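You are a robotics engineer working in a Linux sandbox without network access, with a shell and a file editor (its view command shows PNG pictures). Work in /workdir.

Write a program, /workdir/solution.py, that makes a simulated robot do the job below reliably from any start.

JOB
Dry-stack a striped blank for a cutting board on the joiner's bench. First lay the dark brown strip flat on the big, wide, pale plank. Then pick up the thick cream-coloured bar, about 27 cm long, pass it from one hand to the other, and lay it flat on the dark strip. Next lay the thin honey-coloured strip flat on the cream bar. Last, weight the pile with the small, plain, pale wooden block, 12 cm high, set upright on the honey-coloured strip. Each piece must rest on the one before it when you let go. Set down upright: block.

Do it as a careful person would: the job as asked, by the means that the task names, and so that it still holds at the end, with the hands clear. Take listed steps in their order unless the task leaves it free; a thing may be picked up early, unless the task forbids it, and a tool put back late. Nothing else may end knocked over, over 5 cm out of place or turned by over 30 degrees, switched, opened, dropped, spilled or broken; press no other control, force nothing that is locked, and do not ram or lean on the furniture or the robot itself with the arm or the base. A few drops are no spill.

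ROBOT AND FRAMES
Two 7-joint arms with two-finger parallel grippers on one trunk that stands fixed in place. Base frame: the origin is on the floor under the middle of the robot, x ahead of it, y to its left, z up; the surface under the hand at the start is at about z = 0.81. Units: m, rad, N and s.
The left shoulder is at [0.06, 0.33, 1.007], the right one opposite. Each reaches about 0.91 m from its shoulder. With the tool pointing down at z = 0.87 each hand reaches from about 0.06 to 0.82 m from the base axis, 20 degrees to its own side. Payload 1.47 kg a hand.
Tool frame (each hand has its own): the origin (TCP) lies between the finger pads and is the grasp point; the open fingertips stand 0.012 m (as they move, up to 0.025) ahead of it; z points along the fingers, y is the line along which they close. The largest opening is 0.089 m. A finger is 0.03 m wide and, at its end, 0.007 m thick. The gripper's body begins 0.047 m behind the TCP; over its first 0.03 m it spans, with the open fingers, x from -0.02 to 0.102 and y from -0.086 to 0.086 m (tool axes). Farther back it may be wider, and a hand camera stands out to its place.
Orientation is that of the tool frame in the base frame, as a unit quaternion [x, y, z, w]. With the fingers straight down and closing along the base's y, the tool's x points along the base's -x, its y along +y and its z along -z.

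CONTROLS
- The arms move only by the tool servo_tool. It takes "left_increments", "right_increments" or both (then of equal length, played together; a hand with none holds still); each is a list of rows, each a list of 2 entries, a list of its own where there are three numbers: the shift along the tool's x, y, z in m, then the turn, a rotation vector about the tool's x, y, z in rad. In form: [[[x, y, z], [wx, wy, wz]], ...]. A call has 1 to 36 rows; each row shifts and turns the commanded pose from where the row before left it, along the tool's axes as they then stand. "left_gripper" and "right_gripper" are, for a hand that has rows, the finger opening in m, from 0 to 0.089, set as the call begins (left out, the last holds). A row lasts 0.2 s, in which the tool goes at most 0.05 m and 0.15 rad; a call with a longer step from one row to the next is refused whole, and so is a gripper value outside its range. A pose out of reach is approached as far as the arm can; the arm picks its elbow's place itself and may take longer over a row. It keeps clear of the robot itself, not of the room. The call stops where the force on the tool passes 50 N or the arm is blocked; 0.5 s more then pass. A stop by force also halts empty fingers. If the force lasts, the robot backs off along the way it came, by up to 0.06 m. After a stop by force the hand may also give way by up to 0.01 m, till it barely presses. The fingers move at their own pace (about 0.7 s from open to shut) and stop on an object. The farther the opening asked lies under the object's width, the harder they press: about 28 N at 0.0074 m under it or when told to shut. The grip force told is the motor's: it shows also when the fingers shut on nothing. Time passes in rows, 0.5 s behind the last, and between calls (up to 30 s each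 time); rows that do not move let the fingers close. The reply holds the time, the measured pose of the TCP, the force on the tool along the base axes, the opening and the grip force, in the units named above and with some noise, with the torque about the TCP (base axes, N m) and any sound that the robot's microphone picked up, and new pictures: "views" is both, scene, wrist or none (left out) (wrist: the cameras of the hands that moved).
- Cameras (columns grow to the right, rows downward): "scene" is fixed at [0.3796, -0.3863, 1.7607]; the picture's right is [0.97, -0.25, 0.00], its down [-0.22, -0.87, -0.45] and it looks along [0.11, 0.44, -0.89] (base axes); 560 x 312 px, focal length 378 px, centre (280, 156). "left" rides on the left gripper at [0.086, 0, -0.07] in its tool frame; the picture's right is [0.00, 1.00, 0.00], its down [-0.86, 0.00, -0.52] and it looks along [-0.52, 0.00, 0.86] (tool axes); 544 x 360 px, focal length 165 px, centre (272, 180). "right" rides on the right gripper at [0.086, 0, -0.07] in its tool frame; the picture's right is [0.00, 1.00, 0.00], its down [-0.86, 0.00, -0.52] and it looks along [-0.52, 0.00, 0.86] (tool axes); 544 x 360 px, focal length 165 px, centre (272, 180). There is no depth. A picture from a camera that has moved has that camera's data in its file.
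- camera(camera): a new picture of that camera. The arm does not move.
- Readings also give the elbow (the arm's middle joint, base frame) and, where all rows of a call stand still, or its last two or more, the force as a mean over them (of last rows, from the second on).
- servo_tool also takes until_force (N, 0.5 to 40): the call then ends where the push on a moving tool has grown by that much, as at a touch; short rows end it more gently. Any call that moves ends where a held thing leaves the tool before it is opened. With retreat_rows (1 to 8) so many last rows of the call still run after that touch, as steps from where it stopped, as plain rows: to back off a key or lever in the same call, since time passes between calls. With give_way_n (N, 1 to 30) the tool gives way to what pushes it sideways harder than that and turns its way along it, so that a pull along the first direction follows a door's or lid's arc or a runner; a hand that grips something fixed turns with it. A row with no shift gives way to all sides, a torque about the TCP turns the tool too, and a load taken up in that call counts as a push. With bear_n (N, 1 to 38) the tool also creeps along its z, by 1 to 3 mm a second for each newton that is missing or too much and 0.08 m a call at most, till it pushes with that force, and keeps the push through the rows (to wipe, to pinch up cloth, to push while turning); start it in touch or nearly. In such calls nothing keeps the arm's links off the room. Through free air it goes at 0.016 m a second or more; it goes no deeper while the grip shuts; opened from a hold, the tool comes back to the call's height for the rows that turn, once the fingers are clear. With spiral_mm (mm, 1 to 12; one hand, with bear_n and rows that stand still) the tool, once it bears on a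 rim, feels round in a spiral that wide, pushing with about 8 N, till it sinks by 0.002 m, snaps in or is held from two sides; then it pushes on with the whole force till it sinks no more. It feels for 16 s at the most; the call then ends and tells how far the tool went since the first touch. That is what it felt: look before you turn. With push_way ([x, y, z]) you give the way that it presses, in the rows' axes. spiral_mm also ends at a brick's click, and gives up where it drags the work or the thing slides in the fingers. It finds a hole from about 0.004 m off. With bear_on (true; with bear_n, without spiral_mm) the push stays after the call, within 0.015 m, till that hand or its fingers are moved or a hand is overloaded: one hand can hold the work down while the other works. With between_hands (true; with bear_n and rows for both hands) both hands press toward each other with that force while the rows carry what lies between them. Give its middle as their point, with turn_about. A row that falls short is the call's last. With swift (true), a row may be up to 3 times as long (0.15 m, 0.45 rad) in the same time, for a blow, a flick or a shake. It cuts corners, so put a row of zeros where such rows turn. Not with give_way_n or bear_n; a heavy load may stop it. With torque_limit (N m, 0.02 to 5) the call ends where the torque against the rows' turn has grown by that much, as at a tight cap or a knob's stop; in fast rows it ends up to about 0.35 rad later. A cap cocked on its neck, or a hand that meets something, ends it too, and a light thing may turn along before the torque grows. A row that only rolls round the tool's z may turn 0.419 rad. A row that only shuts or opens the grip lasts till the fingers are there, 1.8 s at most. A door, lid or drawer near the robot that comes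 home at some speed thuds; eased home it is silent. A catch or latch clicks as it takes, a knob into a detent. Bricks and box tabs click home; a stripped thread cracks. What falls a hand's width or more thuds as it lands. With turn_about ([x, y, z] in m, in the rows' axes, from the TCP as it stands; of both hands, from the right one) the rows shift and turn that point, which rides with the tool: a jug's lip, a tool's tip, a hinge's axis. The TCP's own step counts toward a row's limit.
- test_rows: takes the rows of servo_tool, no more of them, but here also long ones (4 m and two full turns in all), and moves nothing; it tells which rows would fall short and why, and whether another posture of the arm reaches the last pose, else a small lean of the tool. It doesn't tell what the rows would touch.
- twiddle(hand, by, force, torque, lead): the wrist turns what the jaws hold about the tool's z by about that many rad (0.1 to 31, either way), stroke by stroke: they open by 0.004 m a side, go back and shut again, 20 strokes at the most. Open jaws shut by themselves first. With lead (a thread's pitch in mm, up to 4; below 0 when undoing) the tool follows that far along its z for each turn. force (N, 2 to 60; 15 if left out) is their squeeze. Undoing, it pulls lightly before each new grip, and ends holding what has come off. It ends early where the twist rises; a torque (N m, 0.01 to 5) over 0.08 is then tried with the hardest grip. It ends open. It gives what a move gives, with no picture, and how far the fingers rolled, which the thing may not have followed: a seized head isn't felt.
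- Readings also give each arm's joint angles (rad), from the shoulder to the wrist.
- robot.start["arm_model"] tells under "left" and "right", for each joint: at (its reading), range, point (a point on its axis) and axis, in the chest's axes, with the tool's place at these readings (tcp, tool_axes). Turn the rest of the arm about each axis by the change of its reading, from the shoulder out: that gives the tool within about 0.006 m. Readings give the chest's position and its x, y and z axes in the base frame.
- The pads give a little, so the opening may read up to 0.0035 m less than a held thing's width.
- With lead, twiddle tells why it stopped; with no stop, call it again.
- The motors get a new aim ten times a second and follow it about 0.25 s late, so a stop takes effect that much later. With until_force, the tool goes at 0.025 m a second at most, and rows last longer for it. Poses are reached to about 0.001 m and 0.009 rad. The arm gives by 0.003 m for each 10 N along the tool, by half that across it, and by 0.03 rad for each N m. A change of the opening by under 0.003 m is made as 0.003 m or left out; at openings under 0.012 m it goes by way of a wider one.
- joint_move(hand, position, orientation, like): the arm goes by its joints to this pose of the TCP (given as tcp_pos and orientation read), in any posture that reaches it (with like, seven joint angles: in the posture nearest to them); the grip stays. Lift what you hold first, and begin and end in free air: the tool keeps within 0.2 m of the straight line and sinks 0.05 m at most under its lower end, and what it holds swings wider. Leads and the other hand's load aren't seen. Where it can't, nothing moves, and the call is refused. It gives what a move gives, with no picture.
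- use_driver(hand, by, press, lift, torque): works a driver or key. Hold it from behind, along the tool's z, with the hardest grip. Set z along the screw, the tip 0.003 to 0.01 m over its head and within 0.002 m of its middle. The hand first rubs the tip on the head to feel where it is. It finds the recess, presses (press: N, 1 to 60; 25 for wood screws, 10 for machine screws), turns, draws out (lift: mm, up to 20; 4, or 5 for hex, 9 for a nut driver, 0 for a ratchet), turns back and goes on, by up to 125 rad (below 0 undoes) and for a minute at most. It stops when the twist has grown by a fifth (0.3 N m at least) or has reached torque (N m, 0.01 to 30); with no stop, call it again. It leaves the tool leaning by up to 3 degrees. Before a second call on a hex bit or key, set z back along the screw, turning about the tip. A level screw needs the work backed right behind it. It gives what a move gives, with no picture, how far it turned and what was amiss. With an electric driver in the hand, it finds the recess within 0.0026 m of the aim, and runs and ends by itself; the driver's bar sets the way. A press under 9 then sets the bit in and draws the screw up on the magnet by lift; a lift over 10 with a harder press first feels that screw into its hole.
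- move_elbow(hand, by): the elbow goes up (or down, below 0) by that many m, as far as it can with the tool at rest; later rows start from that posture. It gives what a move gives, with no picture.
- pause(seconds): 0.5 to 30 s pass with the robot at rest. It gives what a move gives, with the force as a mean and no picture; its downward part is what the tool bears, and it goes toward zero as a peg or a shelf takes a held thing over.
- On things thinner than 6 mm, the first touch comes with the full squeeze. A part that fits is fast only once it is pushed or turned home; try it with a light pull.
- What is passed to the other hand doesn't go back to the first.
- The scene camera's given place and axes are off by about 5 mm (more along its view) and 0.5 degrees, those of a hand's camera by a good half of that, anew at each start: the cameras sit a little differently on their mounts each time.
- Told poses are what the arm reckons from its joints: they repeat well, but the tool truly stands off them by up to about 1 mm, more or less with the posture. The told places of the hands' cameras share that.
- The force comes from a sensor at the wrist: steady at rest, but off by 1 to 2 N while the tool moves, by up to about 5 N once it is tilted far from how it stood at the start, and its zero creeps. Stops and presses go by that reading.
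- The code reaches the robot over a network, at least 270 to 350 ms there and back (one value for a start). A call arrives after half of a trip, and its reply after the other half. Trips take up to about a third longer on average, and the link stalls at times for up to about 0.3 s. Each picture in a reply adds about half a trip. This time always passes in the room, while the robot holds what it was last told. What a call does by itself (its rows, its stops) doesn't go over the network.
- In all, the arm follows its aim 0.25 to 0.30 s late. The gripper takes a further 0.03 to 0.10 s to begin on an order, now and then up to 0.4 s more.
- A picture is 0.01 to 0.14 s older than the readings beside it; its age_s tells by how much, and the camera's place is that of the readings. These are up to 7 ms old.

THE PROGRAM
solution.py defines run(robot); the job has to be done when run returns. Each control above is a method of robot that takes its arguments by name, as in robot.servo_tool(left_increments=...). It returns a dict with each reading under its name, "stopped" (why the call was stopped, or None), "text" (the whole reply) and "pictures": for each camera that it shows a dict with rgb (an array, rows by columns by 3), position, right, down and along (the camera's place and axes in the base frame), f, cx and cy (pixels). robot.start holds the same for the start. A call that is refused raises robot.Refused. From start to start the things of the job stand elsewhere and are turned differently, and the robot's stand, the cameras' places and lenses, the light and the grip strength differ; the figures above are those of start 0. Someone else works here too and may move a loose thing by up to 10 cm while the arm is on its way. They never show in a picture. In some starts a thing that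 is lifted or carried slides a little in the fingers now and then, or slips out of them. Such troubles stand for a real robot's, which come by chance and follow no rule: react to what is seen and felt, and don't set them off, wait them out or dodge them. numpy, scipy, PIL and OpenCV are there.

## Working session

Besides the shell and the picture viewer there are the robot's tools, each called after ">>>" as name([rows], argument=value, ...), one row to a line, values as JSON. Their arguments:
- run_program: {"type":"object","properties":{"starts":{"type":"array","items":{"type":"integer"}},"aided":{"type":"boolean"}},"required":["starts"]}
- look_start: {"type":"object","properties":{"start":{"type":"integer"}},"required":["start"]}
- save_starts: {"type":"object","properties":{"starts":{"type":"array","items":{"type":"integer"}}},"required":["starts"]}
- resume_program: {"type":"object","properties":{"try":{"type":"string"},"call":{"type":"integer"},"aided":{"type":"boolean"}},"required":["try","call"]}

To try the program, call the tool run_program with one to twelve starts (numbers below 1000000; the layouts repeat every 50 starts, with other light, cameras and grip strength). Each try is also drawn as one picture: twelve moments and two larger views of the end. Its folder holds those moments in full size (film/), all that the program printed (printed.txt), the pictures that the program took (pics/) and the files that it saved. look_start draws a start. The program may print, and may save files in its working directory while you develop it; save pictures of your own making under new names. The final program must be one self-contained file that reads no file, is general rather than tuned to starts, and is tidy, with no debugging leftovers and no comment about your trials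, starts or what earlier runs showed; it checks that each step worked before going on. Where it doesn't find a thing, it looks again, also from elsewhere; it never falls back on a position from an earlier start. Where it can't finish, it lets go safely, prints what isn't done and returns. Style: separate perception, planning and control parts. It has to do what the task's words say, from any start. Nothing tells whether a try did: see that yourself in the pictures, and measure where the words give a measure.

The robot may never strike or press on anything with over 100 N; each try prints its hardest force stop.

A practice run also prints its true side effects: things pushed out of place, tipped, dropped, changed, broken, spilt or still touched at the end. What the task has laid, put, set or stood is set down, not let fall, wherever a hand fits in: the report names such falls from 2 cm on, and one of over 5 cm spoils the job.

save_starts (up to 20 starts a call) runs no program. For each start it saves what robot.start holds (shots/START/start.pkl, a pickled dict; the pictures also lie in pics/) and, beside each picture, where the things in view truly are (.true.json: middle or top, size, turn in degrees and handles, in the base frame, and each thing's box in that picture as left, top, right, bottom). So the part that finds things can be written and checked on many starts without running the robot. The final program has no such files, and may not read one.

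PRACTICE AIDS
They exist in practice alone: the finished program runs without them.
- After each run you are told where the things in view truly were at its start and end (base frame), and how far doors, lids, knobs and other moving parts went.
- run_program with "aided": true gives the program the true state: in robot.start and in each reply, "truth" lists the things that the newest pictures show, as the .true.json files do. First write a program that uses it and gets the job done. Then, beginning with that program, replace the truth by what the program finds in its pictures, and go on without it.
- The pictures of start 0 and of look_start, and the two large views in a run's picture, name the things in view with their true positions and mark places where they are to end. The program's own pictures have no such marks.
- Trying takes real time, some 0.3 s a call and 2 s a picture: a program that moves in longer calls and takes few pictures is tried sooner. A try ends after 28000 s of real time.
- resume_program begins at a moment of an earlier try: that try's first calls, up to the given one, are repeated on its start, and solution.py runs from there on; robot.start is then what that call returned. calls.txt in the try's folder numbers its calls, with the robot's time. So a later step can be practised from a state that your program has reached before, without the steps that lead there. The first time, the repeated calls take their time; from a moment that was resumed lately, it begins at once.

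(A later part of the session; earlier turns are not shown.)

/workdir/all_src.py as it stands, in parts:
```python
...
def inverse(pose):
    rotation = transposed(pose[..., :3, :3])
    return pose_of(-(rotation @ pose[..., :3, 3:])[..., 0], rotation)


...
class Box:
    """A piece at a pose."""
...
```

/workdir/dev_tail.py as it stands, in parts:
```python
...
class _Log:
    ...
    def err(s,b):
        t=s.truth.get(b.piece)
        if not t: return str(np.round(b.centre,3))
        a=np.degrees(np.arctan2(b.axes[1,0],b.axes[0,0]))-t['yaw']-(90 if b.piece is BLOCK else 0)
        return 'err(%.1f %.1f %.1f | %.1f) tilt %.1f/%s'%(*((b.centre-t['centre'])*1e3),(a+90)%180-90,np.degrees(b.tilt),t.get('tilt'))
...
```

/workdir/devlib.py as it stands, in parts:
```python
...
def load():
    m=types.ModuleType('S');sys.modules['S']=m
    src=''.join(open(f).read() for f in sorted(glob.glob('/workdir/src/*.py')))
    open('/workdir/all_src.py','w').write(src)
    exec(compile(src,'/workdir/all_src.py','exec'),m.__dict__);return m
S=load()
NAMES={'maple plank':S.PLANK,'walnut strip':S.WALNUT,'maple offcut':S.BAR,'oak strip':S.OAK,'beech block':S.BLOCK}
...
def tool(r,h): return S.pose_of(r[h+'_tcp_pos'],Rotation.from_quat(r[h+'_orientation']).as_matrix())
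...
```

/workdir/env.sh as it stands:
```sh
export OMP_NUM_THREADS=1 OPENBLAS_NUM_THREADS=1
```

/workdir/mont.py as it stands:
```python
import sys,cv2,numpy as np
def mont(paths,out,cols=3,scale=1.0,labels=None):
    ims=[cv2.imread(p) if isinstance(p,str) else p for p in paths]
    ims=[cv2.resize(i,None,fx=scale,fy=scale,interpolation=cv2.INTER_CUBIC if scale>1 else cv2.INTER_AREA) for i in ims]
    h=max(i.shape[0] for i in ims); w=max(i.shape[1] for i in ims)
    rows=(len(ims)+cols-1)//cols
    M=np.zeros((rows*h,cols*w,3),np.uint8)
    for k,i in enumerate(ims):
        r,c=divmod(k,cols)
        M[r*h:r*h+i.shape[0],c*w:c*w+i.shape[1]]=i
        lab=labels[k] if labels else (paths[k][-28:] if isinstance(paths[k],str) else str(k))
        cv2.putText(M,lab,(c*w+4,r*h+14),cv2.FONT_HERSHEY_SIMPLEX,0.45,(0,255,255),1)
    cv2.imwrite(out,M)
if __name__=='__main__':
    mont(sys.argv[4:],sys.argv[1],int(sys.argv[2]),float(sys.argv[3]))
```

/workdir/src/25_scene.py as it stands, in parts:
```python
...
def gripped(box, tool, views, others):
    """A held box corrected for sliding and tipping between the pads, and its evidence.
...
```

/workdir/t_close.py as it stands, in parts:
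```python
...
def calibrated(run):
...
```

```bash
cd /workdir && sed -n 1,100p src/20_perception.py; cat dev_tail.py; cat lg.sh; cat ed.py; ls; ls runs 2>/dev/null | tail -20
```

```text
# ======================================================================================
# Perception. Pieces are found by the outline and tint of their top face, then fitted by all
# their edges. The same fit corrects the camera mounts. Clutter comes from stereo.
# ======================================================================================

CHANNEL_WEIGHTS = np.float32([1.0, 2.5, 2.5])
TINT_AXES = np.float32([[1, 0, 0], [0, 1, -1], [0.09, 0.5, 0.5]])              # shade deepens every colour a little
ON_A_SURFACE = np.eye(6)[[0, 1, 5]] * np.array([[0.02], [0.02], [0.2]])       # twists, scaled to their spread
ANYHOW = np.diag([0.02, 0.02, 0.02, 0.2, 0.2, 0.2])
ATTITUDES = turn(np.pi / 2 * np.array([[0, -1, 0], [1, 0, 0], [0, 0, 0]]))    # with the first, second, third size up
WIDE_REACHES = (0.012, 0.010, 0.008, 0.007)                                   # of the first steps of a rough fit
NARROW_REACHES = (0.006, 0.004, 0.003, 0.002, 0.002)
LEANS = 0.5 * np.array([(0, 0), (1, 0), (-1, 0), (0, 1), (0, -1)])            # about a box's two level axes
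PUSH_REACH, FALL_REACH = 0.13, 0.2                                            # how far a piece gets by mishap
MOUNT_SPREAD = np.array([0.003, 0.003, 0.005, 0.006, 0.006, 0.006])


def lookup(image, pixels):
    """Bilinear samples of an image at an array of (column, row)."""
    flat = np.clip(pixels, -10, 1e4).astype(np.float32).reshape(-1, 2)
    padded = np.pad(flat, ((0, 256 - len(flat) % 256), (0, 0))).reshape(-1, 256, 2)
    values = cv2.remap(image, padded, None, cv2.INTER_LINEAR).reshape((-1,) + image.shape[2:])
    return values[:len(flat)].reshape(pixels.shape[:-1] + image.shape[2:])


def edge_tensor(colour):
    """Per pixel the xx, xy, yy of the colour gradient, scaled so that any clear edge peaks near one."""
    dx, dy = (cv2.Sobel(colour * CHANNEL_WEIGHTS, cv2.CV_32F, *order, scale=1 / 8) for order in ((1, 0), (0, 1)))
    tensor = np.dstack([(dx * dx).sum(axis=2), (dx * dy).sum(axis=2), (dy * dy).sum(axis=2)])
    strongest = cv2.dilate(np.sqrt(tensor[..., 0] + tensor[..., 2]), np.ones((5, 5), np.uint8))
    return tensor / (strongest[..., None] + 0.025) ** 2


def edge_strength(tensor, normals):
    """How strongly an edge runs across each normal, less what runs along it."""
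    x, y = normals[..., 0], normals[..., 1]
    across = tensor[..., 0] * x * x + 2 * tensor[..., 1] * x * y + tensor[..., 2] * y * y
    along = tensor[..., 0] + tensor[..., 2] - across
    return np.maximum(np.sqrt(np.maximum(across, 0.0)) - np.sqrt(np.maximum(along, 0.0)), 0.0)


class Camera:
    """What is learnt about one hand camera: how it really sits, and how it shows the plank's colour."""

    def __init__(self):
        self.mount = np.zeros(6)
        self.white = np.zeros(3, np.float32)


class View:
    """One picture, with the robot masked out of it."""

    def __init__(self, camera, picture, tool, opening, other_arm):
        self.camera = camera
        self.told = pose_of(picture["position"], Rotation.from_matrix(
            np.column_stack([picture[axis] for axis in ("right", "down", "along")])).as_matrix())
        self.f, self.middle = picture["f"], np.array([picture["cx"], picture["cy"]]) - 0.5
        logs = np.log(cv2.GaussianBlur(picture["rgb"].astype(np.float32), (0, 0), 0.7) + 4.0)
        self.colour = np.dstack([logs.mean(axis=2), logs[..., 0] - logs[..., 1], logs[..., 1] - logs[..., 2]])
        self.tints = cv2.GaussianBlur(self.colour @ TINT_AXES.T, (0, 0), 1.0)
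        self.edges = edge_tensor(self.colour)
        self.clear = self._without_robot(tool, opening, other_arm)

    @property
    def pose(self):
        return self.told @ twisted(np.eye(4), self.camera.mount)

    @property
    def eye(self):
        return self.pose[:3, 3]

    def rays(self):
        """Per pixel the way it looks in the base frame, one unit deep."""
        rows, columns = np.indices(self.colour.shape[:2])
        local = np.dstack([(np.dstack([columns, rows]) - self.middle) / self.f, np.ones(rows.shape)])
        return local @ self.pose[:3, :3].T

    def project(self, points):
        pose = self.pose
        local = (points - pose[:3, 3]) @ pose[:3, :3]
        depth = np.maximum(local[..., 2], 1e-3)
        return local[..., :2] / depth[..., None] * self.f + self.middle, depth

    def shows(self, points, others=()):
        """Whether each point is in the picture, with neither the robot nor another piece before it."""
        seen = lookup(self.clear, self.project(points)[0]) > 0.99
        for box in others:
            seen &= ~box.hides(self.eye, points)
        return seen

    def covered_by(self, boxes):
        """Which pixels show one of the boxes or lie just beside it."""
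        covered = np.zeros(self.clear.shape, np.uint8)
        for box in boxes:
            pixels, depth = self.project(transform(box.pose, box.edge_points(0.02)[0]))
            if (depth > 0.02).any():
                cv2.fillConvexPoly(covered, cv2.convexHull(np.int32(pixels[depth > 0.02])), 1)
        return cv2.dilate(covered, np.ones((11, 11), np.uint8)) > 0

    def likeness(self, piece, pixels):


# ---- development logging (not part of the final program)
import pickle as _pk, time as _time, traceback as _tb
_NAMES={'maple plank':PLANK,'walnut strip':WALNUT,'maple offcut':BAR,'oak strip':OAK,'beech block':BLOCK}
class _Log:
    def __init__(s,robot):
        s.r=robot;s.start=robot.start;s.Refused=robot.Refused;s.L=[('start',{},robot.start)];s.truth={};s.f=open('dev.txt','w');s.note(robot.start)
    def note(s,r):
        for t in r.get('truth') or []:
            if t['name'] in _NAMES:
                p=_NAMES[t['name']];o=s.truth.get(p);s.truth[p]=t
                if o and np.linalg.norm(np.subtract(o['centre'],t['centre']))>.004 and p not in [q for q,_ in _job.held.values()] :
                    s.say('TRUTH',p.name,o['centre'],o['yaw'],'->',t['centre'],t['yaw'],t.get('tilt'))
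    def say(s,*a): print(len(s.L)-1,*a,file=s.f,flush=True)
    def __getattr__(s,name):
        def call(**k):
            r=getattr(s.r,name)(**k);s.L.append((name,k,r));s.note(r)
            if name=='servo_tool':
                h='left' if 'left_increments' in k else 'right'
                s.say(' .',h[0],len(k[h+'_increments']),{a:b for a,b in k.items() if 'incr' not in a} or '',np.round(r[h+'_tcp_pos'],3),'F',np.round(r[h+'_contact_force'],1),'op %.4f %.0fN'%(r[h+'_opening'],r[h+'_grasp_force']),'t%.0f'%r['time_s'],r['stopped'] or '',r.get('sound') or '')
            if name=='pause': s.say(' p',*[np.round(r[h+k],2) for h in HANDS for k in('_contact_force','_ft_torque') if r[h+'_opening']<.0885 or r[h+'_tcp_pos'][2]<1.05])
            if name=='joint_move': s.say(' j',k['hand'][0],np.round(r[k['hand']+'_joint angles'],2),'t%.0f'%r['time_s'],r['stopped'] or '')
            return r
        return call
    def err(s,b):
        t=s.truth.get(b.piece)
        if not t: return str(np.round(b.centre,3))
        a=np.degrees(np.arctan2(b.axes[1,0],b.axes[0,0]))-t['yaw']-(90 if b.piece is BLOCK else 0)
        return 'err(%.1f %.1f %.1f | %.1f) tilt %.1f/%s'%(*((b.centre-t['centre'])*1e3),(a+90)%180-90,np.degrees(b.tilt),t.get('tilt'))
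_SN=[]
def _snap(name):
    old=globals()[name]
    def new(*a,**k):
        j=_job;_SN.append(dict(i=len(_log.L)-1,fn=name,boxes={p.name:b.pose for p,b in j.boxes.items()},held={h:(p.name,dict(g.__dict__)) for h,(p,g) in j.held.items()},laid=[p.name for p in j.laid],front=j.front,H=np.float32(j.clutter.heights)));return old(*a,**k)
    globals()[name]=new
_snap('plan_pick');_snap('plan_put')
def _describe(g,box):
    f=(box.pose@g.pose);lean=np.degrees(np.arccos(min(1,-f[2,2])))
    return 'w%.0f+%.0f off%+.0f lean%.0f cam%s'%(g.width*1e3,(g.opening-g.width)*1e3,g.pose[0,3]*1e3,lean,'T' if f[2,0]>.01 else 'U' if f[2,0]<-.01 else '-')
def _wrap(name,report,owner=None):
    old=getattr(owner,name) if owner else globals()[name]
    def new(*a,**k):
        t=_time.process_time();r=old(*a,**k);text=report(r,*a,**k)
        if text: _log.say(name,text,'[%.1fs]'%(_time.process_time()-t))
        return r
    setattr(owner,name,new) if owner else globals().__setitem__(name,new)
_ev=lambda e:'e%.2f t%.2f s%.2f =%.2f'%(e.edges,e.tint,e.seen,e.score)
_wrap('find_pieces',lambda r,v,c:'; '.join(_log.err(b)+' '+_ev(weigh(b,v,[o for o in r if o is not b])) for b in r))
_wrap('relocate',lambda r,b,v,o,*a,**k:'%s %dv moved %.1f %s %s'%(b.piece.name,len(v),gap_between(b,r[0])*1e3,_log.err(r[0]),_ev(r[1])))
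Job.sight.__defaults__=(relocate,)
_wrap('nudge',lambda r,b,v,o:'%s moved %.1f %s %s'%(b.piece.name,gap_between(b,r[0])*1e3,_log.err(r[0]),_ev(r[1])))
_wrap('bench_front',lambda r,*a:'%.3f'%r)
_wrap('find_fallen',lambda r,p,v,o,a:'%s %s %s'%(p.name,_log.err(r[0]),_ev(r[1])))
_wrap('plan_pick',lambda r,s,h,ro,la,b,*a,**k:'%s %s %.1f %s'%(b.piece.name,h,r.cost,r.grasp and _describe(r.grasp,b)))
_wrap('plan_drag',lambda r,s,ro,b,sh:'%.1f %s'%(r.cost,np.round(sh,3)))
_wrap('plan_put',lambda r,*a,**k:'%.1f'%r.cost)
_wrap('plan_travel',lambda r,*a,**k:r.cost>1.5 and '%.1f'%r.cost)
_wrap('check_grip',lambda r,j,h,v:v and '%s %s %s'%(h,_log.err(j.in_hand(h)),_ev(weigh(j.in_hand(h),v,j.others(j.held[h][0])))),Job)
MAX_SETBACKS=6
def run(robot):
    global _log,_job,print
    _log=_Log(robot);_job=Job(_log);_p=print
    print=lambda *a,**k:_p(*a,**k) if k else (_p(*a),_log.say('##',*a))
    try: _job.run()
    except Exception: _log.say(_tb.format_exc());raise
    finally:
        _log.say('cpu %.0f'%_time.process_time())
        for _,_,r in _log.L:
            for p in r.get('pictures',{}).values(): p['rgb']=cv2.imencode('.png',np.ascontiguousarray(p['rgb']))[1]
        _pk.dump(_SN,open('snap.pkl','wb'))
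        _pk.dump(_log.L,open('log.pkl','wb'))
# compact dev log without survey moves: lg.sh RUN [from] [to]
awk -v a=${2:-0} -v b=${3:-9999} '$1+0>=a && $1+0<=b' runs/$1/dev.txt | grep -v "gripper': 0.089} .*N t[0-9]* *$" | grep -v '^[0-9]*  j .*t[0-9]* *$' | sed "s/np.float64//; s/; the commanded pose is now the measured one//; s/'left_gripper'/g/; s/'right_gripper'/g/; s/ tilt 0.0\/0//; s/the force on the tool changed by as much as was asked/TOUCH/; s/  */ /g" | cut -c1-190
def sub(path,old,new,count=1):
    path=path if path.endswith('.py') else __import__('glob').glob(f'/workdir/src/{path}_*.py')[0]
    s=open(path).read();assert s.count(old)>=1,(path,old);open(path,'w').write(s.replace(old,new,count))
def between(path,a,b,new):
    path=path if path.endswith('.py') else __import__('glob').glob(f'/workdir/src/{path}_*.py')[0]
    s=open(path).read();i=s.index(a);j=s.index(b,i) if b else len(s);open(path,'w').write(s[:i]+new+s[j:])
all_src.py
b_find.py
build.sh
carve.pkl
carve.py
cases.py
col.py
dev_fault.py
dev_tail.py
devlib.py
dry.sh
dry40.sh
e1.py
e2.py
e3.py
e4.py
ed.py
ends.py
env.sh
explib.py
fake0.py
kin0.py
lg.sh
mkset.py
mont.py
ov.py
pics
rack.py
runs
s1.txt
s2.txt
shots
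show.py
sim.py
snap.py
solution.py
src
st.py
start0
t1.py
t2.py
t3.py
t4.py
t5.py
t_103.py
t_a.py
t_b.py
t_c.py
t_cl.py
t_close.py
t_col.py
t_d.py
t_edge.py
t_f17.py
t_fall.py
t_find.py
t_find1.py
t_gl.py
t_grip.py
t_grip2.py
t_lean.py
t_len.py
t_mount.py
t_out.py
t_rack.py
t_slide.py
t_slides.py
t_st.py
t_topple.py
t_tq.py
tab.py
tab2.py
v
why.py
x_32.py
x_cal.py
x_feat.py
x_feat2.py
x_hop.py
x_l.py
016_start37
016_start39
017_start103
017_start122
017_start153
017_start160
017_start17
017_start35
018_start200
018_start201
018_start202
018_start203
018_start204
018_start205
018_start207
018_start208
018_start209
018_start211
018_start212
018_start213
```

```bash
cd /workdir && grep -n "##" runs/018_start*/dev.txt | grep -v "is laid"; sh lg.sh 018_start201 170 215
```

```text
runs/018_start201/dev.txt:30:37 ## Setback: the right hand was stopped: stopped in row 7 (right hand): the held thing left the tool; the commanded pose is now the measured one.
runs/018_start201/dev.txt:67:78 ## Setback: the right hand was stopped: stopped in row 6 (right hand): the held thing left the tool; the commanded pose is now the measured one.
runs/018_start201/dev.txt:135:146 ## Setback: the right hand was stopped: stopped in row 4 (right hand): the held thing left the tool; the commanded pose is now the measured one.
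runs/018_start201/dev.txt:196:210 ## Setback: the cream bar has sunk in the fingers.
runs/018_start202/dev.txt:29:34 ## Setback: the dark strip is no longer under the hand.
runs/018_start204/dev.txt:31:37 ## Setback: the right hand was stopped: stopped in row 6 (right hand): the held thing left the tool; the commanded pose is now the measured one.
runs/018_start205/dev.txt:107:108 ## Setback: the honey strip has sunk in the fingers.
runs/018_start208/dev.txt:30:37 ## Setback: the right hand was stopped: stopped in row 6 (right hand): the held thing left the tool; the commanded pose is now the measured one.
runs/018_start208/dev.txt:70:80 ## Setback: the right hand was stopped: stopped in row 9 (right hand): the held thing left the tool; the commanded pose is now the measured one.
runs/018_start208/dev.txt:181:189 ## Setback: the left hand was stopped: stopped in row 5 (left hand): the held thing left the tool; the commanded pose is now the measured one.
runs/018_start208/dev.txt:260:269 ## Setback: the block is not seen to rest as it should.
runs/018_start209/dev.txt:60:63 ## Setback: the right hand was stopped: stopped in row 10 (right hand): the held thing left the tool; the commanded pose is now the measured one.
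runs/018_start211/dev.txt:151:150 ## Setback: the block is not seen to rest as it should.
runs/018_start212/dev.txt:116:118 ## Setback: the honey strip is not seen to rest as it should.
runs/018_start213/dev.txt:103:104 ## Setback: the right hand was stopped: stopped in row 8 (right hand): the held thing left the tool; the commanded pose is now the measured one.
runs/018_start213/dev.txt:170:172 ## Setback: the left hand was stopped: stopped in row 9 (left hand): the held thing left the tool; the commanded pose is now the measured one.
178 relocate plank 12v moved 1.0 err(0.6 0.2 0.0 | 0.1) e0.64 t0.93 s1.00 =0.64 [0.9s]
178 relocate block 12v moved 0.1 err(1.7 1.0 0.0 | -0.2) e0.44 t0.96 s1.00 =0.44 [0.5s]
178 relocate honey strip 12v moved 0.1 err(0.6 0.2 0.0 | 0.1) e0.47 t0.94 s1.00 =0.47 [0.6s]
178 relocate cream bar 12v moved 30.4 err(0.5 0.4 0.0 | -0.2) e0.59 t0.96 s1.00 =0.59 [1.7s]
178 relocate dark strip 12v moved 0.7 err(0.2 1.3 0.0 | 0.5) e0.57 t0.80 s1.00 =0.57 [0.6s]
178 plan_pick cream bar right 2.9 w60+29 off-65 lean12 camU [2.2s]
178 plan_pick cream bar left 2.9 None [0.8s]
179 . r 9 [ 0.39 -0.237 0.954] F [-0.4 0.4 0.5] op 0.0888 0N t406 
180 relocate cream bar 1v moved 0.3 err(0.7 0.5 0.0 | -0.2) e0.61 t0.86 s1.00 =0.61 [0.1s]
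182 . r 8 [ 0.403 -0.238 0.89 ] F [-0.3 0.3 0.2] op 0.0888 0N t411 
183 nudge cream bar moved 0.4 err(1.1 0.5 0.0 | -0.1) e0.61 t0.78 s1.00 =0.61 [0.0s]
184 . r 3 [ 0.403 -0.237 0.886] F [-0.1 0.5 0.1] op 0.0888 0N t413 
185 . r 15 {'until_force': 5.0} [ 0.415 -0.238 0.835] F [-0.4 0.4 -0.1] op 0.0888 0N t417 
186 . r 1 {g: 0.045} [ 0.415 -0.237 0.836] F [0. 0.2 0.2] op 0.0600 21N t418 
187 . r 7 [ 0.414 -0.237 0.862] F [-0.2 0.3 -2.5] op 0.0600 21N t420 
188 check_grip right err(1.8 0.0 -0.3 | -0.1) tilt 0.3/0 e0.54 t0.64 s0.58 =0.51 [0.0s]
188 plan_put 0.8 [0.7s]
189 . r 30 [ 0.517 -0.07 0.992] F [-0.2 0.3 -2.6] op 0.0600 21N t429 
190 . r 30 [0.535 0.112 0.902] F [ 0. 0.4 -2.1] op 0.0600 21N t436 
192 check_grip right err(-0.2 2.7 13.9 | 0.2) tilt 0.4/12 e0.06 t0.47 s0.80 =0.05 [0.0s]
192 plan_pick cream bar left 1.2 w60+29 off+20 lean24 camU [1.0s]
193 . l 29 [0.538 0.244 1.014] F [-0.1 1. -0.2] op 0.0888 0N t445 
195 check_grip right err(-2.4 3.3 8.1 | 0.9) tilt 1.4/12 e0.28 t0.66 s0.82 =0.27 [0.0s]
197 . l 8 [0.536 0.22 0.949] F [-0.3 0.9 -0.1] op 0.0888 0N t450 
199 check_grip right err(-2.4 3.3 8.1 | 0.9) tilt 1.4/12 e0.17 t0.62 s0.81 =0.16 [0.0s]
200 . l 3 [0.535 0.217 0.945] F [-0.3 0.7 0. ] op 0.0888 0N t452 
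201 . l 15 {'until_force': 5.0} [0.534 0.197 0.898] F [-0.5 0.9 0.1] op 0.0888 0N t456 
202 . l 1 {g: 0.045} [0.536 0.198 0.898] F [3. 1.8 0.5] op 0.0600 21N t458 
204 . r 13 [0.534 0.087 1.018] F [-0.1 0.5 0.1] op 0.0888 0N t463 
206 plan_put 0.2 [0.3s]
207 . l 3 [0.538 0.199 0.902] F [-0.4 0.7 -2.5] op 0.0600 21N t476 
209 check_grip left err(-0.3 2.4 8.5 | 0.7) tilt 0.4/14 e0.08 t0.73 s0.61 =0.08 [0.0s]
209 nudge dark strip moved 0.7 err(0.8 1.3 0.0 | 0.8) e0.78 t0.56 s0.24 =0.50 [0.0s]
210 TRUTH dark strip [0.456, 0.179, 0.837] 88.0 -> [0.415, 0.175, 0.837] 103.0 0
210 . l 9 [0.458 0.201 0.89 ] F [ 0.8 0.3 -1.1] op 0.0600 21N t480 
210 ## Setback: the cream bar has sunk in the fingers.
211 . l 22 {'until_force': 5.0} [0.458 0.2 0.886] F [-0.3 0.9 1. ] op 0.0600 21N t482 stopped in row 5 (left hand): TOUCH; the commanded pose now lies on the row's line, as far along as the 
213 . l 13 [0.458 0.249 0.995] F [0.1 0.8 0.1] op 0.0888 0N t487 
```

```bash
cd /workdir && cat t_grip2.py; cat t_close.py; cat st.py; cat show.py; cat devlib.py; . ./env.sh; python3 show.py 1.0 018_start201 191 192 194 195 208 209
```

```text
from cases import *
from mont import mont
T=[];N=[]
for run,i,piece,h,vs,tb,tilt in cases(['008_start3','008_start9','008_start14','008_start22']):
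    if not h or tb[piece].bottom>0.845 or (run,i) not in [('start3',37),('start9',60),('start14',101),('start22',73),('start14',60),('start22',96)]: continue
    b=tb[piece];oth=[x for x in tb.values() if x is not b];v=vs[-1]
    print(run,i,parts(b,v,oth),S.weigh(b,[v],oth),tilt)
    T.append(draw(v,[b]));N.append(f'{run} {i}')
mont(T,'v/a.png',3,1,labels=N)
"""Evidence of true and displaced beliefs in logged single views."""
from devlib import *
rng=np.random.default_rng(0)
def calibrated(run):
    L=load_log(run);V,cams=log_views(L);idx=sorted(V)
    f=f'runs/{run}/cal.pkl'
    first=[V[i]() for i in idx[:12]]
    if not __import__('os').path.exists(f):
        S.find_pieces(first,list(cams.values()));pickle.dump([c.mount for c in cams.values()],open(f,'wb'))
    for c,m in zip(cams.values(),pickle.load(open(f,'rb'))): c.mount=m
    S.balance_white(first)
    return L,V,cams
def parts(box,v,others):
    o=S.Outline.of(box,v,others);s=o.strength(v,box.pose)
    return ' '.join('%.2f/%-3d'%(s[o.follows==a].mean() if (o.follows==a).any() else 0,(o.follows==a).sum()) for a in range(3))
if __name__=='__main__':
    run=sys.argv[1];L,V,cams=calibrated(run);piece=getattr(S,sys.argv[2])
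    for i in map(int,sys.argv[3:]):
        v=V[i]();tb=v.truth;b=tb[piece];oth=[x for x in tb.values() if x is not b]
        f,=S.fit_edges([b],[v],S.ON_A_SURFACE,oth);e=S.weigh(f,[v],oth)
        r,e2=S.relocate(b,[v],oth)
        print(i,'true',err(f,b),parts(f,v,oth),'e%.2f t%.2f s%.2f'%(e.edges,e.tint,e.seen),'| reloc',err(r,b),'%.2f'%e2.score)
        o=[]
        for d in ((.05,0),(-.05,0),(0,.05),(0,-.025),(.03,.03)):
            g=b.at(S.shifted(b.pose,b.axes@(*d,0)));f,=S.fit_edges([g],[v],S.ON_A_SURFACE,oth);e=S.weigh(f,[v],oth);o.append('e%.2f t%.2f'%(e.edges,e.tint))
        print('      ghosts',*o,sep=' | ')
"""A Job restored from a snapshot of a run."""
from devlib import *
P={p.name:p for p in S.PILE}
def restore(run,i,last=False):
    L=pickle.load(open(f'runs/{run}/log.pkl','rb'));sn=[s for s in pickle.load(open(f'runs/{run}/snap.pkl','rb')) if s['i']==i][0]
    class R: start=L[0][2]
    j=S.Job(R());j.body.readings=[r for n,k,r in L[:i+1] if n!='camera'][-1]
    j.boxes={P[n]:S.Box(P[n],x) for n,x in sn['boxes'].items()};j.held={h:(P[n],S.Grasp(**g)) for h,(n,g) in sn['held'].items()}
    j.laid=[P[n] for n in sn['laid']];j.front=sn['front'];j.clutter=S.Clutter(sn['H']);return j
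from devlib import *
from mont import mont
T=[];N=[]
for a in sys.argv[2:]:
    if '_' in a: L=load_log(a);continue
    T.append(list(L[int(a)][2]['pictures'].values())[0]['rgb'][...,::-1].copy());N.append(a)
mont(T,'v/a.png',3 if len(T)>4 else 2,float(sys.argv[1]),labels=N)
import glob,pickle,importlib,types,sys,numpy as np,cv2
from scipy.spatial.transform import Rotation
def load():
    m=types.ModuleType('S');sys.modules['S']=m
    src=''.join(open(f).read() for f in sorted(glob.glob('/workdir/src/*.py')))
    open('/workdir/all_src.py','w').write(src)
    exec(compile(src,'/workdir/all_src.py','exec'),m.__dict__);return m
S=load()
NAMES={'maple plank':S.PLANK,'walnut strip':S.WALNUT,'maple offcut':S.BAR,'oak strip':S.OAK,'beech block':S.BLOCK}
def true_boxes(things):
    o={}
    for t in things:
        if t['name'] in NAMES:
            p=NAMES[t['name']];o[p]=S.Box(p,S.pose_of(t['centre'],S.yaw_turn(np.radians(t['yaw']+(90 if p is S.BLOCK else 0)))))
    return o
def tool(r,h): return S.pose_of(r[h+'_tcp_pos'],Rotation.from_quat(r[h+'_orientation']).as_matrix())
def views_of(L,start=True):
    st=L[0][1];arms={h:S.Arm(h,st) for h in S.HANDS};cams={h:S.Camera() for h in S.HANDS};V=[]
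    for tag,r in L[0 if start else 1:]:
        for h in S.HANDS:
            if h in r.get('pictures',{}):
                o=S.OTHER[h]
                sp=np.concatenate([arms[o].spheres(np.array(r[o+'_joint angles'])),S.placed_spheres(tool(r,o),S.hand_spheres(r[o+'_opening']))])
                v=S.View(cams[h],r['pictures'][h],tool(r,h),r[h+'_opening'],sp);v.rgb=r['pictures'][h]['rgb'];v.hand=h;V.append(v)
    return V,cams
def draw(v,boxes,k=1.0,mask=True,others=True):
    im=cv2.resize(v.rgb[:,:,::-1].copy(),None,fx=k,fy=k,interpolation=cv2.INTER_CUBIC)
    if mask:
        c,_=cv2.findContours(cv2.resize((v.clear>.5).astype(np.uint8),im.shape[1::-1]),cv2.RETR_LIST,cv2.CHAIN_APPROX_SIMPLE);cv2.drawContours(im,c,-1,(255,100,0),1)
    for b in boxes:
        o=S.Outline.of(b,v,[x for x in boxes if x is not b and x.piece is not b.piece])
        for u in v.project(S.transform(b.pose,o.local))[0]: cv2.circle(im,tuple(np.round(((u+.5)*k-.5)*16).astype(int)),12,(0,255,0),-1,cv2.LINE_AA,4)
    return im
def err(b,t):
    a=np.degrees(np.arctan2(b.axes[1,0],b.axes[0,0])-np.arctan2(t.axes[1,0],t.axes[0,0]));a=(a+90)%180-90
    return '(%5.1f %5.1f %4.1f)'%(*((b.centre-t.centre)[:2]*1e3),a)

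def fitted(n,pat='runs/005_start%d'):
    L=pickle.load(open(pat%n+'/log.pkl','rb'));V,cams=views_of(L,False)
    P,M,W=pickle.load(open(pat%n+'/fit.pkl','rb'))
    for c,m,w in zip(cams.values(),M,W): c.mount=m;c.white=w
    return L,V,[S.Box(p,x) for p,x in zip(S.PILE,P)]
def draw_map(Hm,things,k=4):
    im=cv2.applyColorMap(np.uint8(np.clip((Hm-S.BENCH_Z)/0.2*255,0,255)),cv2.COLORMAP_JET)*(Hm>0)[...,None].astype(np.uint8)
    im=cv2.resize(im,None,fx=k,fy=k,interpolation=cv2.INTER_NEAREST)
    for t in things:
        if 'size' not in t or t['centre'][2]>1.1 or t['centre'][2]<0.8: continue
        c=np.array([[a*t['size'][0]/2,b*t['size'][1]/2,0] for a,b in ((-1,-1),(-1,1),(1,1),(1,-1))])@S.yaw_turn(np.radians(t['yaw'])).T+t['centre']
        cv2.polylines(im,[np.int32((c-S.Clutter.CORNER)[:,[1,0]]/0.01*k)],True,(255,255,255),1)
    return np.ascontiguousarray(im[::-1,::-1])
def load_log(run):
    L=pickle.load(open(f'runs/{run}/log.pkl','rb'))
    for _,_,r in L:
        for p in r.get('pictures',{}).values():
            if p['rgb'].ndim<3: p['rgb']=cv2.imdecode(p['rgb'],1)
    return L
def log_views(L):
    """index -> View, plus cameras; each view has .truth (boxes) and .state"""
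    st=L[0][2];arms={h:S.Arm(h,st) for h in S.HANDS};cams={h:S.Camera() for h in S.HANDS};V={};r=st
    for i,(name,k,rep) in enumerate(L):
        if name!='camera': r=rep
        if name=='camera':
            h=k['camera'];o=S.OTHER[h]
            V[i]=(lambda h=h,o=o,r=r,rep=rep:_mk(cams,arms,h,o,r,rep))
    return V,cams
def _mk(cams,arms,h,o,r,rep):
    sp=np.concatenate([arms[o].spheres(np.array(r[o+'_joint angles'])),S.placed_spheres(tool(r,o),S.hand_spheres(r[o+'_opening']))])
    v=S.View(cams[h],rep['pictures'][h],tool(r,h),min(r[h+'_opening'],.089),sp);v.rgb=rep['pictures'][h]['rgb'];v.hand=h;v.state=r;v.things=rep.get('truth') or [];v.truth=true_boxes(v.things);return v
```

View /workdir/v/a.png

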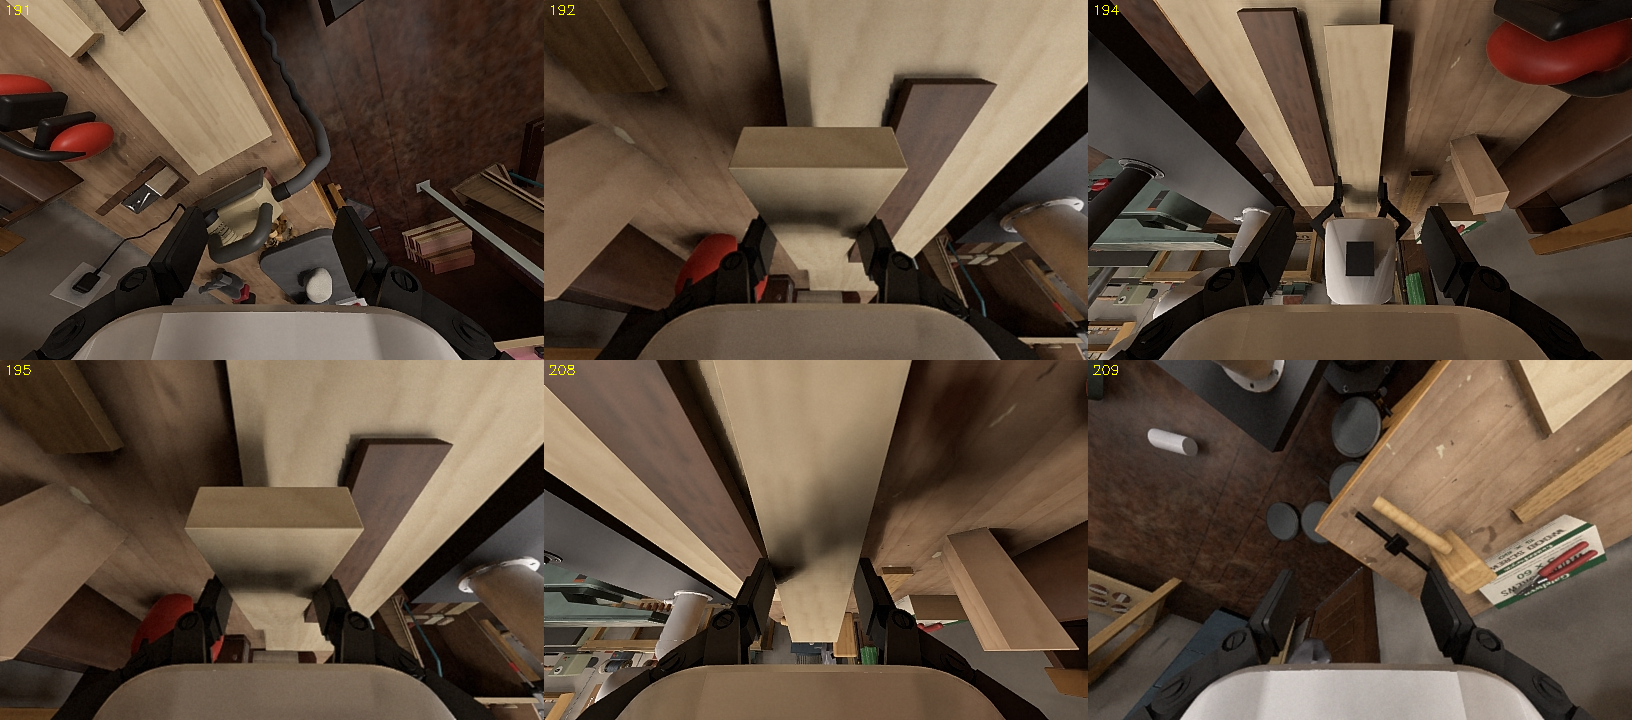

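```bash
cd /workdir && cp -r src v/src_ctx8 && cat > b_grip.py <<'E'
"""All logged grip checks: belief from the nearest snapshot; compare gripped() variants."""
from t_close import *
import re,os
P={p.name:p for p in S.PILE}
def cases(run):
    L,V,cams=calibrated(run);SN=pickle.load(open(f'runs/{run}/snap.pkl','rb'))
    for line in open(f'runs/{run}/dev.txt'):
        m=re.match(r'(\d+) check_grip (\w+) (.*)',line)
        if not m: continue
        n,h=int(m[1]),m[2];ids=[];k=n
        while k in V: ids.insert(0,k);k-=1
        ids=ids[-2:]
        if not ids: continue
        vs=[V[i]() for i in ids];r=vs[-1].state
        c=[s for s in SN if h in s['held']]
        before=[s for s in c if s['i']<n and not any(L[j][0]=='servo_tool' and h+'_gripper' in L[j][1] for j in range(s['i']+1,n))]
        after=[s for s in c if s['i']>=n]
        if not before and not after: continue
        s=before[-1] if before else after[0]
        name,g=s['held'][h];t=tool(r,h);box=S.Box(P[name],t@S.inverse(g['pose']))
        oth=[S.Box(P[a],x) for a,x in s['boxes'].items() if a!=name]
        th=[x for v in vs for x in v.things if NAMES.get(x['name']) is P[name]]
        yield n,h,box,t,vs,oth,(th[-1] if th else None),m[3]
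if __name__=='__main__':
    for run in sys.argv[1:]:
        for n,h,box,t,vs,oth,th,txt in cases(run):
            if th is None or np.linalg.norm(box.centre-th['centre'])>.06: continue
            b,e=S.gripped(box,t,vs,oth)
            print(run,n,h[0],box.piece.name,len(vs),'| new %.2f err(%.1f %.1f %.1f) tilt %.1f/%s'%(e.score,*(b.centre-th['centre'])*1e3,np.degrees(b.tilt),th.get('tilt')),'| was',txt,flush=True)
E
. ./env.sh; ls runs | grep -E '^01[4-8]' | wc -l; ls runs/01[4-8]*/cal.pkl | wc -l; grep -h check_grip runs/01[4-8]*/dev.txt | wc -l
grep check_grip runs/01[2-8]*/dev.txt | awk '{for(i=1;i<=NF;i++) if($i=="tilt"){split($(i+1),a,"/"); d=a[1]-a[2]; if(d>2.5||d<-2.5) print}}' | sed 's#runs/##; s#/dev.txt##'
```

```text
46
28
759
012_start38:145 check_grip left err(-0.5 0.8 4.7 | 0.1) tilt 2.7/0 e0.59 t0.55 s0.39 =0.45 [0.0s]
013_start1:221 check_grip left err(1.0 -1.1 10.7 | -0.7) tilt 1.4/179 e0.47 t0.50 s0.23 =0.28 [0.2s]
013_start1:223 check_grip left err(0.7 -0.1 -0.3 | -0.4) tilt 2.6/178 e0.65 t0.50 s0.07 =0.29 [0.1s]
013_start11:347 check_grip right err(-20.8 4.0 49.2 | 0.7) tilt 8.7/21 e0.23 t0.50 s0.47 =0.18 [0.1s]
013_start4:256 check_grip left err(1.1 -0.8 -0.6 | 0.1) tilt 0.1/180 e0.49 t0.92 s0.70 =0.49 [0.2s]
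013_start4:258 check_grip left err(0.6 -0.4 1.3 | 0.7) tilt 1.0/180 e0.52 t0.89 s0.67 =0.52 [0.1s]
013_start8:172 check_grip right err(-2.1 1.9 0.5 | 0.2) tilt 2.6/0 e0.65 t0.69 s0.53 =0.64 [0.1s]
014_start17:151 check_grip right err(-0.3 -0.7 6.7 | 0.9) tilt 3.7/1 e0.61 t0.35 s0.33 =0.33 [0.1s]
014_start8:172 check_grip right err(-2.7 1.3 -0.4 | 0.2) tilt 3.1/0 e0.65 t0.68 s0.53 =0.64 [0.2s]
015_start18:66 check_grip right err(-0.9 1.5 8.5 | 0.4) tilt 0.4/5 e0.10 t0.47 s0.65 =0.08 [0.1s]
015_start18:69 check_grip right err(-1.3 2.5 8.9 | 0.7) tilt 0.6/5 e0.25 t0.55 s0.80 =0.21 [0.1s]
015_start18:131 check_grip left err(0.3 -3.6 -4.5 | -0.5) tilt 3.0/0 e0.37 t0.46 s0.47 =0.27 [0.2s]
015_start31:139 check_grip left err(-0.1 -1.7 -0.9 | 0.2) tilt 0.4/3 e0.57 t0.89 s0.40 =0.52 [0.1s]
016_start103:103 check_grip right err(4.6 1.2 19.8 | -0.2) tilt 0.0/3 e0.05 t0.21 s0.66 =0.02 [0.0s]
016_start109:217 check_grip right err(-1.0 -2.4 5.1 | -37.4) tilt 86.3/90 e0.60 t0.62 s0.30 =0.44 [0.1s]
016_start109:221 check_grip right err(-13.4 4.6 4.4 | -0.4) tilt 1.0/4 e0.56 t0.50 s0.00 =0.22 [0.2s]
016_start109:223 check_grip right err(-2.7 2.1 2.5 | -0.4) tilt 0.6/4 e0.52 t0.50 s0.00 =0.21 [0.1s]
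018_start201:192 check_grip right err(-0.2 2.7 13.9 | 0.2) tilt 0.4/12 e0.06 t0.47 s0.80 =0.05 [0.0s]
018_start201:195 check_grip right err(-2.4 3.3 8.1 | 0.9) tilt 1.4/12 e0.28 t0.66 s0.82 =0.27 [0.0s]
018_start201:199 check_grip right err(-2.4 3.3 8.1 | 0.9) tilt 1.4/12 e0.17 t0.62 s0.81 =0.16 [0.0s]
018_start201:209 check_grip left err(-0.3 2.4 8.5 | 0.7) tilt 0.4/14 e0.08 t0.73 s0.61 =0.08 [0.0s]
018_start201:255 check_grip left err(0.4 0.8 0.1 | 0.1) tilt 2.0/9 e0.60 t0.80 s0.35 =0.51 [0.0s]
018_start201:258 check_grip left err(0.3 0.6 -0.1 | 0.1) tilt 0.6/5 e0.65 t0.79 s0.38 =0.57 [0.0s]
018_start201:267 check_grip left err(-0.4 0.5 0.7 | 0.2) tilt 0.8/4 e0.52 t0.74 s0.35 =0.45 [0.0s]
018_start204:172 check_grip left err(-1.1 3.4 0.4 | -0.2) tilt 4.2/1 e0.46 t0.92 s0.50 =0.46 [0.1s]
018_start208:255 check_grip right err(2.9 -1.5 -0.7 | -0.2) tilt 3.3/0 e0.65 t0.70 s0.53 =0.65 [0.1s]
018_start208:260 check_grip right err(-24.3 0.7 45.0 | 7.3) tilt 1.9/19 e0.36 t0.59 s0.60 =0.32 [0.1s]
018_start208:314 check_grip left err(1.2 0.9 10.6 | 0.1) tilt 0.3/3 e0.44 t0.50 s0.07 =0.20 [0.1s]
018_start211:141 check_grip right err(3.8 0.1 -0.9 | 0.4) tilt 0.6/4 e0.73 t0.40 s0.50 =0.51 [0.1s]
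018_start213:152 check_grip right err(2.0 -0.1 4.8 | -0.6) tilt 0.3/3 e0.43 t0.79 s0.79 =0.43 [0.0s]
018_start213:214 check_grip left err(-0.4 2.0 7.8 | 0.4) tilt 4.0/0 e0.42 t0.50 s0.03 =0.18 [0.1s]
018_start213:217 check_grip left err(-0.1 0.0 12.4 | 1.0) tilt 0.8/4 e0.50 t0.50 s0.03 =0.21 [0.2s]
```

```bash
cd /workdir && . ./env.sh; sh lg.sh 018_start208 245 275; sh lg.sh 018_start213 205 225;  sh lg.sh 018_start205 95 112; python3 show.py 1.0 018_start208 255 259 260 018_start213 213 214 217
```

```text
245 relocate plank 3v moved 1.0 err(0.4 -0.3 0.0 | 0.4) e0.69 t0.86 s0.62 =0.69 [0.2s]
245 relocate honey strip 3v moved 0.4 err(0.7 -0.5 0.0 | 0.2) e0.73 t0.55 s0.79 =0.62 [0.2s]
245 ## The honey strip is laid.
245 plan_pick block left 4.3 w70+19 off+0 lean42 camT [1.9s]
245 plan_pick block right 2.3 w70+19 off+0 lean54 camT [0.8s]
246 . r 22 [0.653 0.06 0.969] F [ 0.6 0.2 -0.9] op 0.0885 0N t531 
247 relocate block 1v moved 2.2 err(-0.5 -1.0 0.0 | 0.3) e0.55 t0.94 s1.00 =0.55 [0.1s]
249 . r 8 [0.703 0.05 0.932] F [ 0.2 0.4 -0.9] op 0.0885 0N t535 
250 nudge block moved 0.3 err(-0.2 -1.2 0.0 | 0.1) e0.54 t0.93 s1.00 =0.54 [0.0s]
251 . r 3 [0.706 0.048 0.928] F [ 0.1 0.7 -1.3] op 0.0885 0N t537 
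252 . r 15 {'until_force': 5.0} [0.745 0.038 0.899] F [ 0.3 0. -1. ] op 0.0885 0N t541 
253 . r 1 {g: 0.05500000000000001} [0.745 0.039 0.899] F [ 0.3 0.5 -0.7] op 0.0699 28N t542 
254 . r 7 [0.746 0.039 0.925] F [ 0. 0.2 -3.4] op 0.0699 27N t545 
255 check_grip right err(2.9 -1.5 -0.7 | -0.2) tilt 3.3/0 e0.65 t0.70 s0.53 =0.65 [0.1s]
255 plan_put 0.8 [0.3s]
256 . r 16 [0.438 0.181 1. ] F [ 0.2 0.5 -3.2] op 0.0708 28N t550 
258 check_grip right err(-11.3 1.5 52.2 | 6.7) tilt 0.7/3 e0.30 t0.64 s0.53 =0.28 [0.1s]
258 nudge honey strip moved 1.4 err(2.1 -0.6 0.0 | 0.2) e0.72 t0.49 s0.20 =0.40 [0.0s]
259 . r 9 [0.361 0.182 0.986] F [ 1.6 -0.3 -2.9] op 0.0705 28N t554 
260 check_grip right err(-24.3 0.7 45.0 | 7.3) tilt 1.9/19 e0.36 t0.59 s0.60 =0.32 [0.1s]
261 . r 4 [0.353 0.182 0.985] F [ 1.4 0.2 -2.4] op 0.0705 28N t556 
262 TRUTH honey strip [0.361, 0.182, 0.873] 88.0 -> [0.357, 0.182, 0.873] 88.0 0
262 . r 28 {'until_force': 5.0} [0.352 0.182 0.959] F [-0.3 0.9 -1. ] op 0.0549 0N t561 stopped in row 24 (right hand): the held thing left the tool 
264 . r 13 [0.263 0.182 1.039] F [ 0.8 0. -0.9] op 0.0888 0N t566 
269 relocate plank 3v moved 0.8 err(-0.2 -0.6 0.0 | 0.3) e0.59 t0.90 s0.81 =0.59 [0.2s]
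269 relocate block 3v moved 4.7 err(-40.3 6.0 47.0 | -9.7) tilt 0.0/27 e0.11 t0.81 s1.00 =0.11 [0.4s]
269 ## Setback: the block is not seen to rest as it should.
205 . l 16 [0.532 0.144 1.02 ] F [ 0.2 -0.2 -0.1] op 0.0884 0N t477 
206 relocate block 1v moved 0.5 err(-0.9 0.6 0.0 | 0.6) e0.52 t0.91 s1.00 =0.52 [0.1s]
207 . l 1 {g: 0.07400000000000001} [0.532 0.144 1.019] F [ 0.2 -0.1 -0.2] op 0.0736 0N t479 
208 . l 8 [0.532 0.145 0.953] F [-0.2 -0.4 -0.2] op 0.0736 0N t481 
209 nudge block moved 0.3 err(-0.7 0.4 0.0 | 0.4) e0.58 t0.79 s1.00 =0.58 [0.0s]
210 . l 3 [0.532 0.145 0.948] F [ 0.2 -0.2 -0.2] op 0.0736 0N t483 
211 . l 15 {'until_force': 5.0} [0.532 0.145 0.897] F [ 0. 0.5 -0.2] op 0.0736 0N t487 
212 . l 1 {g: 0.025} [0.532 0.145 0.897] F [ 0.1 0.5 -0.1] op 0.0400 28N t489 
213 . l 7 [0.532 0.145 0.923] F [ 0. -0.3 -2.5] op 0.0400 28N t491 
214 check_grip left err(-0.4 2.0 7.8 | 0.4) tilt 4.0/0 e0.42 t0.50 s0.03 =0.18 [0.1s]
214 plan_put 0.5 [0.2s]
215 . l 7 [0.447 0.178 0.989] F [ 0.3 0. -2.9] op 0.0400 28N t494 
217 check_grip left err(-0.1 0.0 12.4 | 1.0) tilt 0.8/4 e0.50 t0.50 s0.03 =0.21 [0.2s]
217 nudge honey strip moved 0.5 err(-0.3 0.2 0.0 | -0.3) e0.57 t0.40 s0.74 =0.40 [0.0s]
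218 . l 9 [0.368 0.181 0.977] F [ 0.1 0.1 -2.9] op 0.0400 28N t498 
219 check_grip left err(-0.4 -0.1 18.0 | 0.5) tilt 2.6/5 e0.50 t0.50 s0.03 =0.21 [0.1s]
220 . l 4 [0.369 0.182 0.974] F [ 0.7 0.2 -1.1] op 0.0400 28N t500 
221 . l 29 {'until_force': 5.0} [0.368 0.182 0.974] F [-0.1 0. -1.8] op 0.0400 28N t502 stopped in row 4 (left hand): TOUCH; the commanded pose now lies on the row's line, as far along as th
222 . l 1 {g: 0.07400000000000001} [0.368 0.182 0.974] F [ 0.1 0. -0.3] op 0.0736 0N t503 
223 . l 13 [0.369 0.177 1.094] F [ 0.1 -0.2 -0.1] op 0.0736 0N t507 
95 . r 20 [ 0.689 -0.021 0.889] F [-0.1 0. 0.2] op 0.0885 0N t230 
96 relocate honey strip 1v moved 1.9 err(-0.5 -1.3 0.0 | -0.1) e0.65 t0.82 s0.79 =0.65 [0.1s]
97 . r 1 {g: 0.063} [ 0.689 -0.021 0.889] F [-0.1 0.1 0.1] op 0.0624 0N t232 
98 . r 3 [ 0.689 -0.02 0.886] F [-0.2 0.3 -0.2] op 0.0624 0N t234 
99 nudge honey strip moved 0.1 err(-0.5 -1.2 0.0 | -0.1) e0.66 t0.77 s0.76 =0.66 [0.0s]
100 . r 3 [ 0.689 -0.016 0.881] F [-0.4 0.3 0.1] op 0.0624 0N t236 
101 . r 15 {'until_force': 5.0} [0.69 0.012 0.84 ] F [-0.2 0.5 0.2] op 0.0624 0N t240 
102 . r 1 {g: 0.035} [0.69 0.012 0.841] F [0.1 0.6 0.3] op 0.0501 24N t241 
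103 . r 7 [0.69 0.012 0.865] F [ 0.4 0.2 -1.3] op 0.0501 24N t243 
104 check_grip right err(-0.8 -2.1 -0.1 | 0.2) tilt 0.7/0 e0.62 t0.58 s0.41 =0.50 [0.0s]
104 plan_put 0.5 [0.2s]
105 . r 15 [0.517 0.254 0.927] F [ 0. -0.2 -2. ] op 0.0501 24N t248 
107 check_grip right err(-1.3 0.2 1.7 | -0.3) tilt 2.6/1 e0.52 t0.66 s0.41 =0.46 [0.0s]
107 nudge cream bar moved 0.4 err(-0.2 0.8 0.0 | -0.1) e0.42 t0.86 s0.45 =0.39 [0.0s]
108 . r 9 [0.439 0.259 0.913] F [-0.4 0.1 -0.6] op 0.0501 24N t252 
108 ## Setback: the honey strip has sunk in the fingers.
109 . r 29 {'until_force': 5.0} [0.438 0.259 0.896] F [0.2 0.4 0.5] op 0.0501 24N t254 stopped in row 9 (right hand): TOUCH; the commanded pose now lies on the row's line, as far along as th
110 . r 1 {g: 0.063} [0.438 0.259 0.896] F [-0.1 0.4 -0.1] op 0.0633 0N t256 
111 . r 8 [0.436 0.224 0.946] F [ 0. 0.5 -0.3] op 0.0633 0N t258 Traceback (most recent call last):
  File "/workdir/show.py", line 6, in <module>
    T.append(list(L[int(a)][2]['pictures'].values())[0]['rgb'][...,::-1].copy());N.append(a)
             ~~~~~~~~~~~~~~~~~~~~~~~~~~~~~~~~~~~~~~~^^^
IndexError: list index out of range
```

View /workdir/v/a.png

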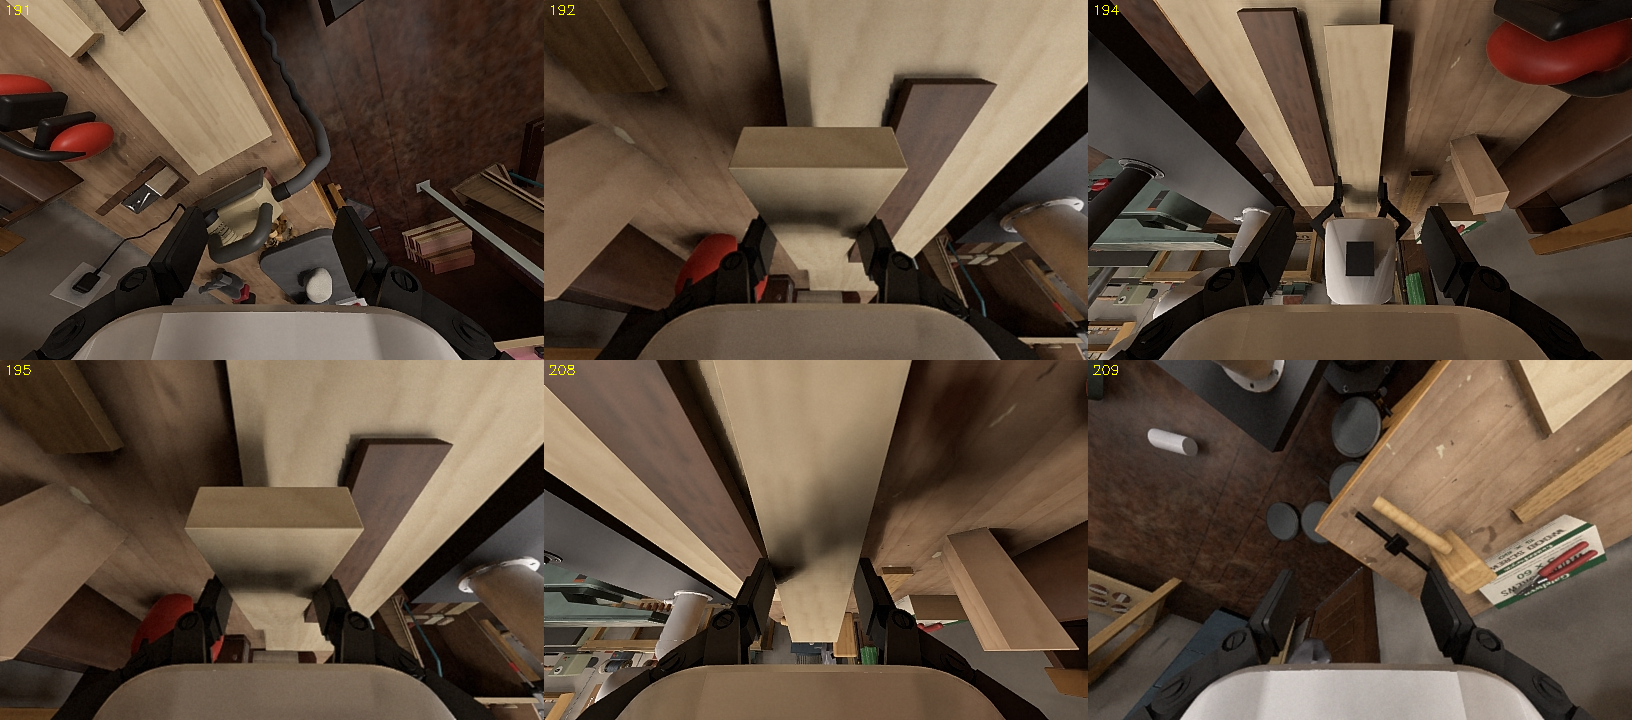

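```bash
cd /workdir && . ./env.sh; python3 show.py 1.0 018_start208 255 257 258 260 018_start213 214 219
```

```text
(no output)
```

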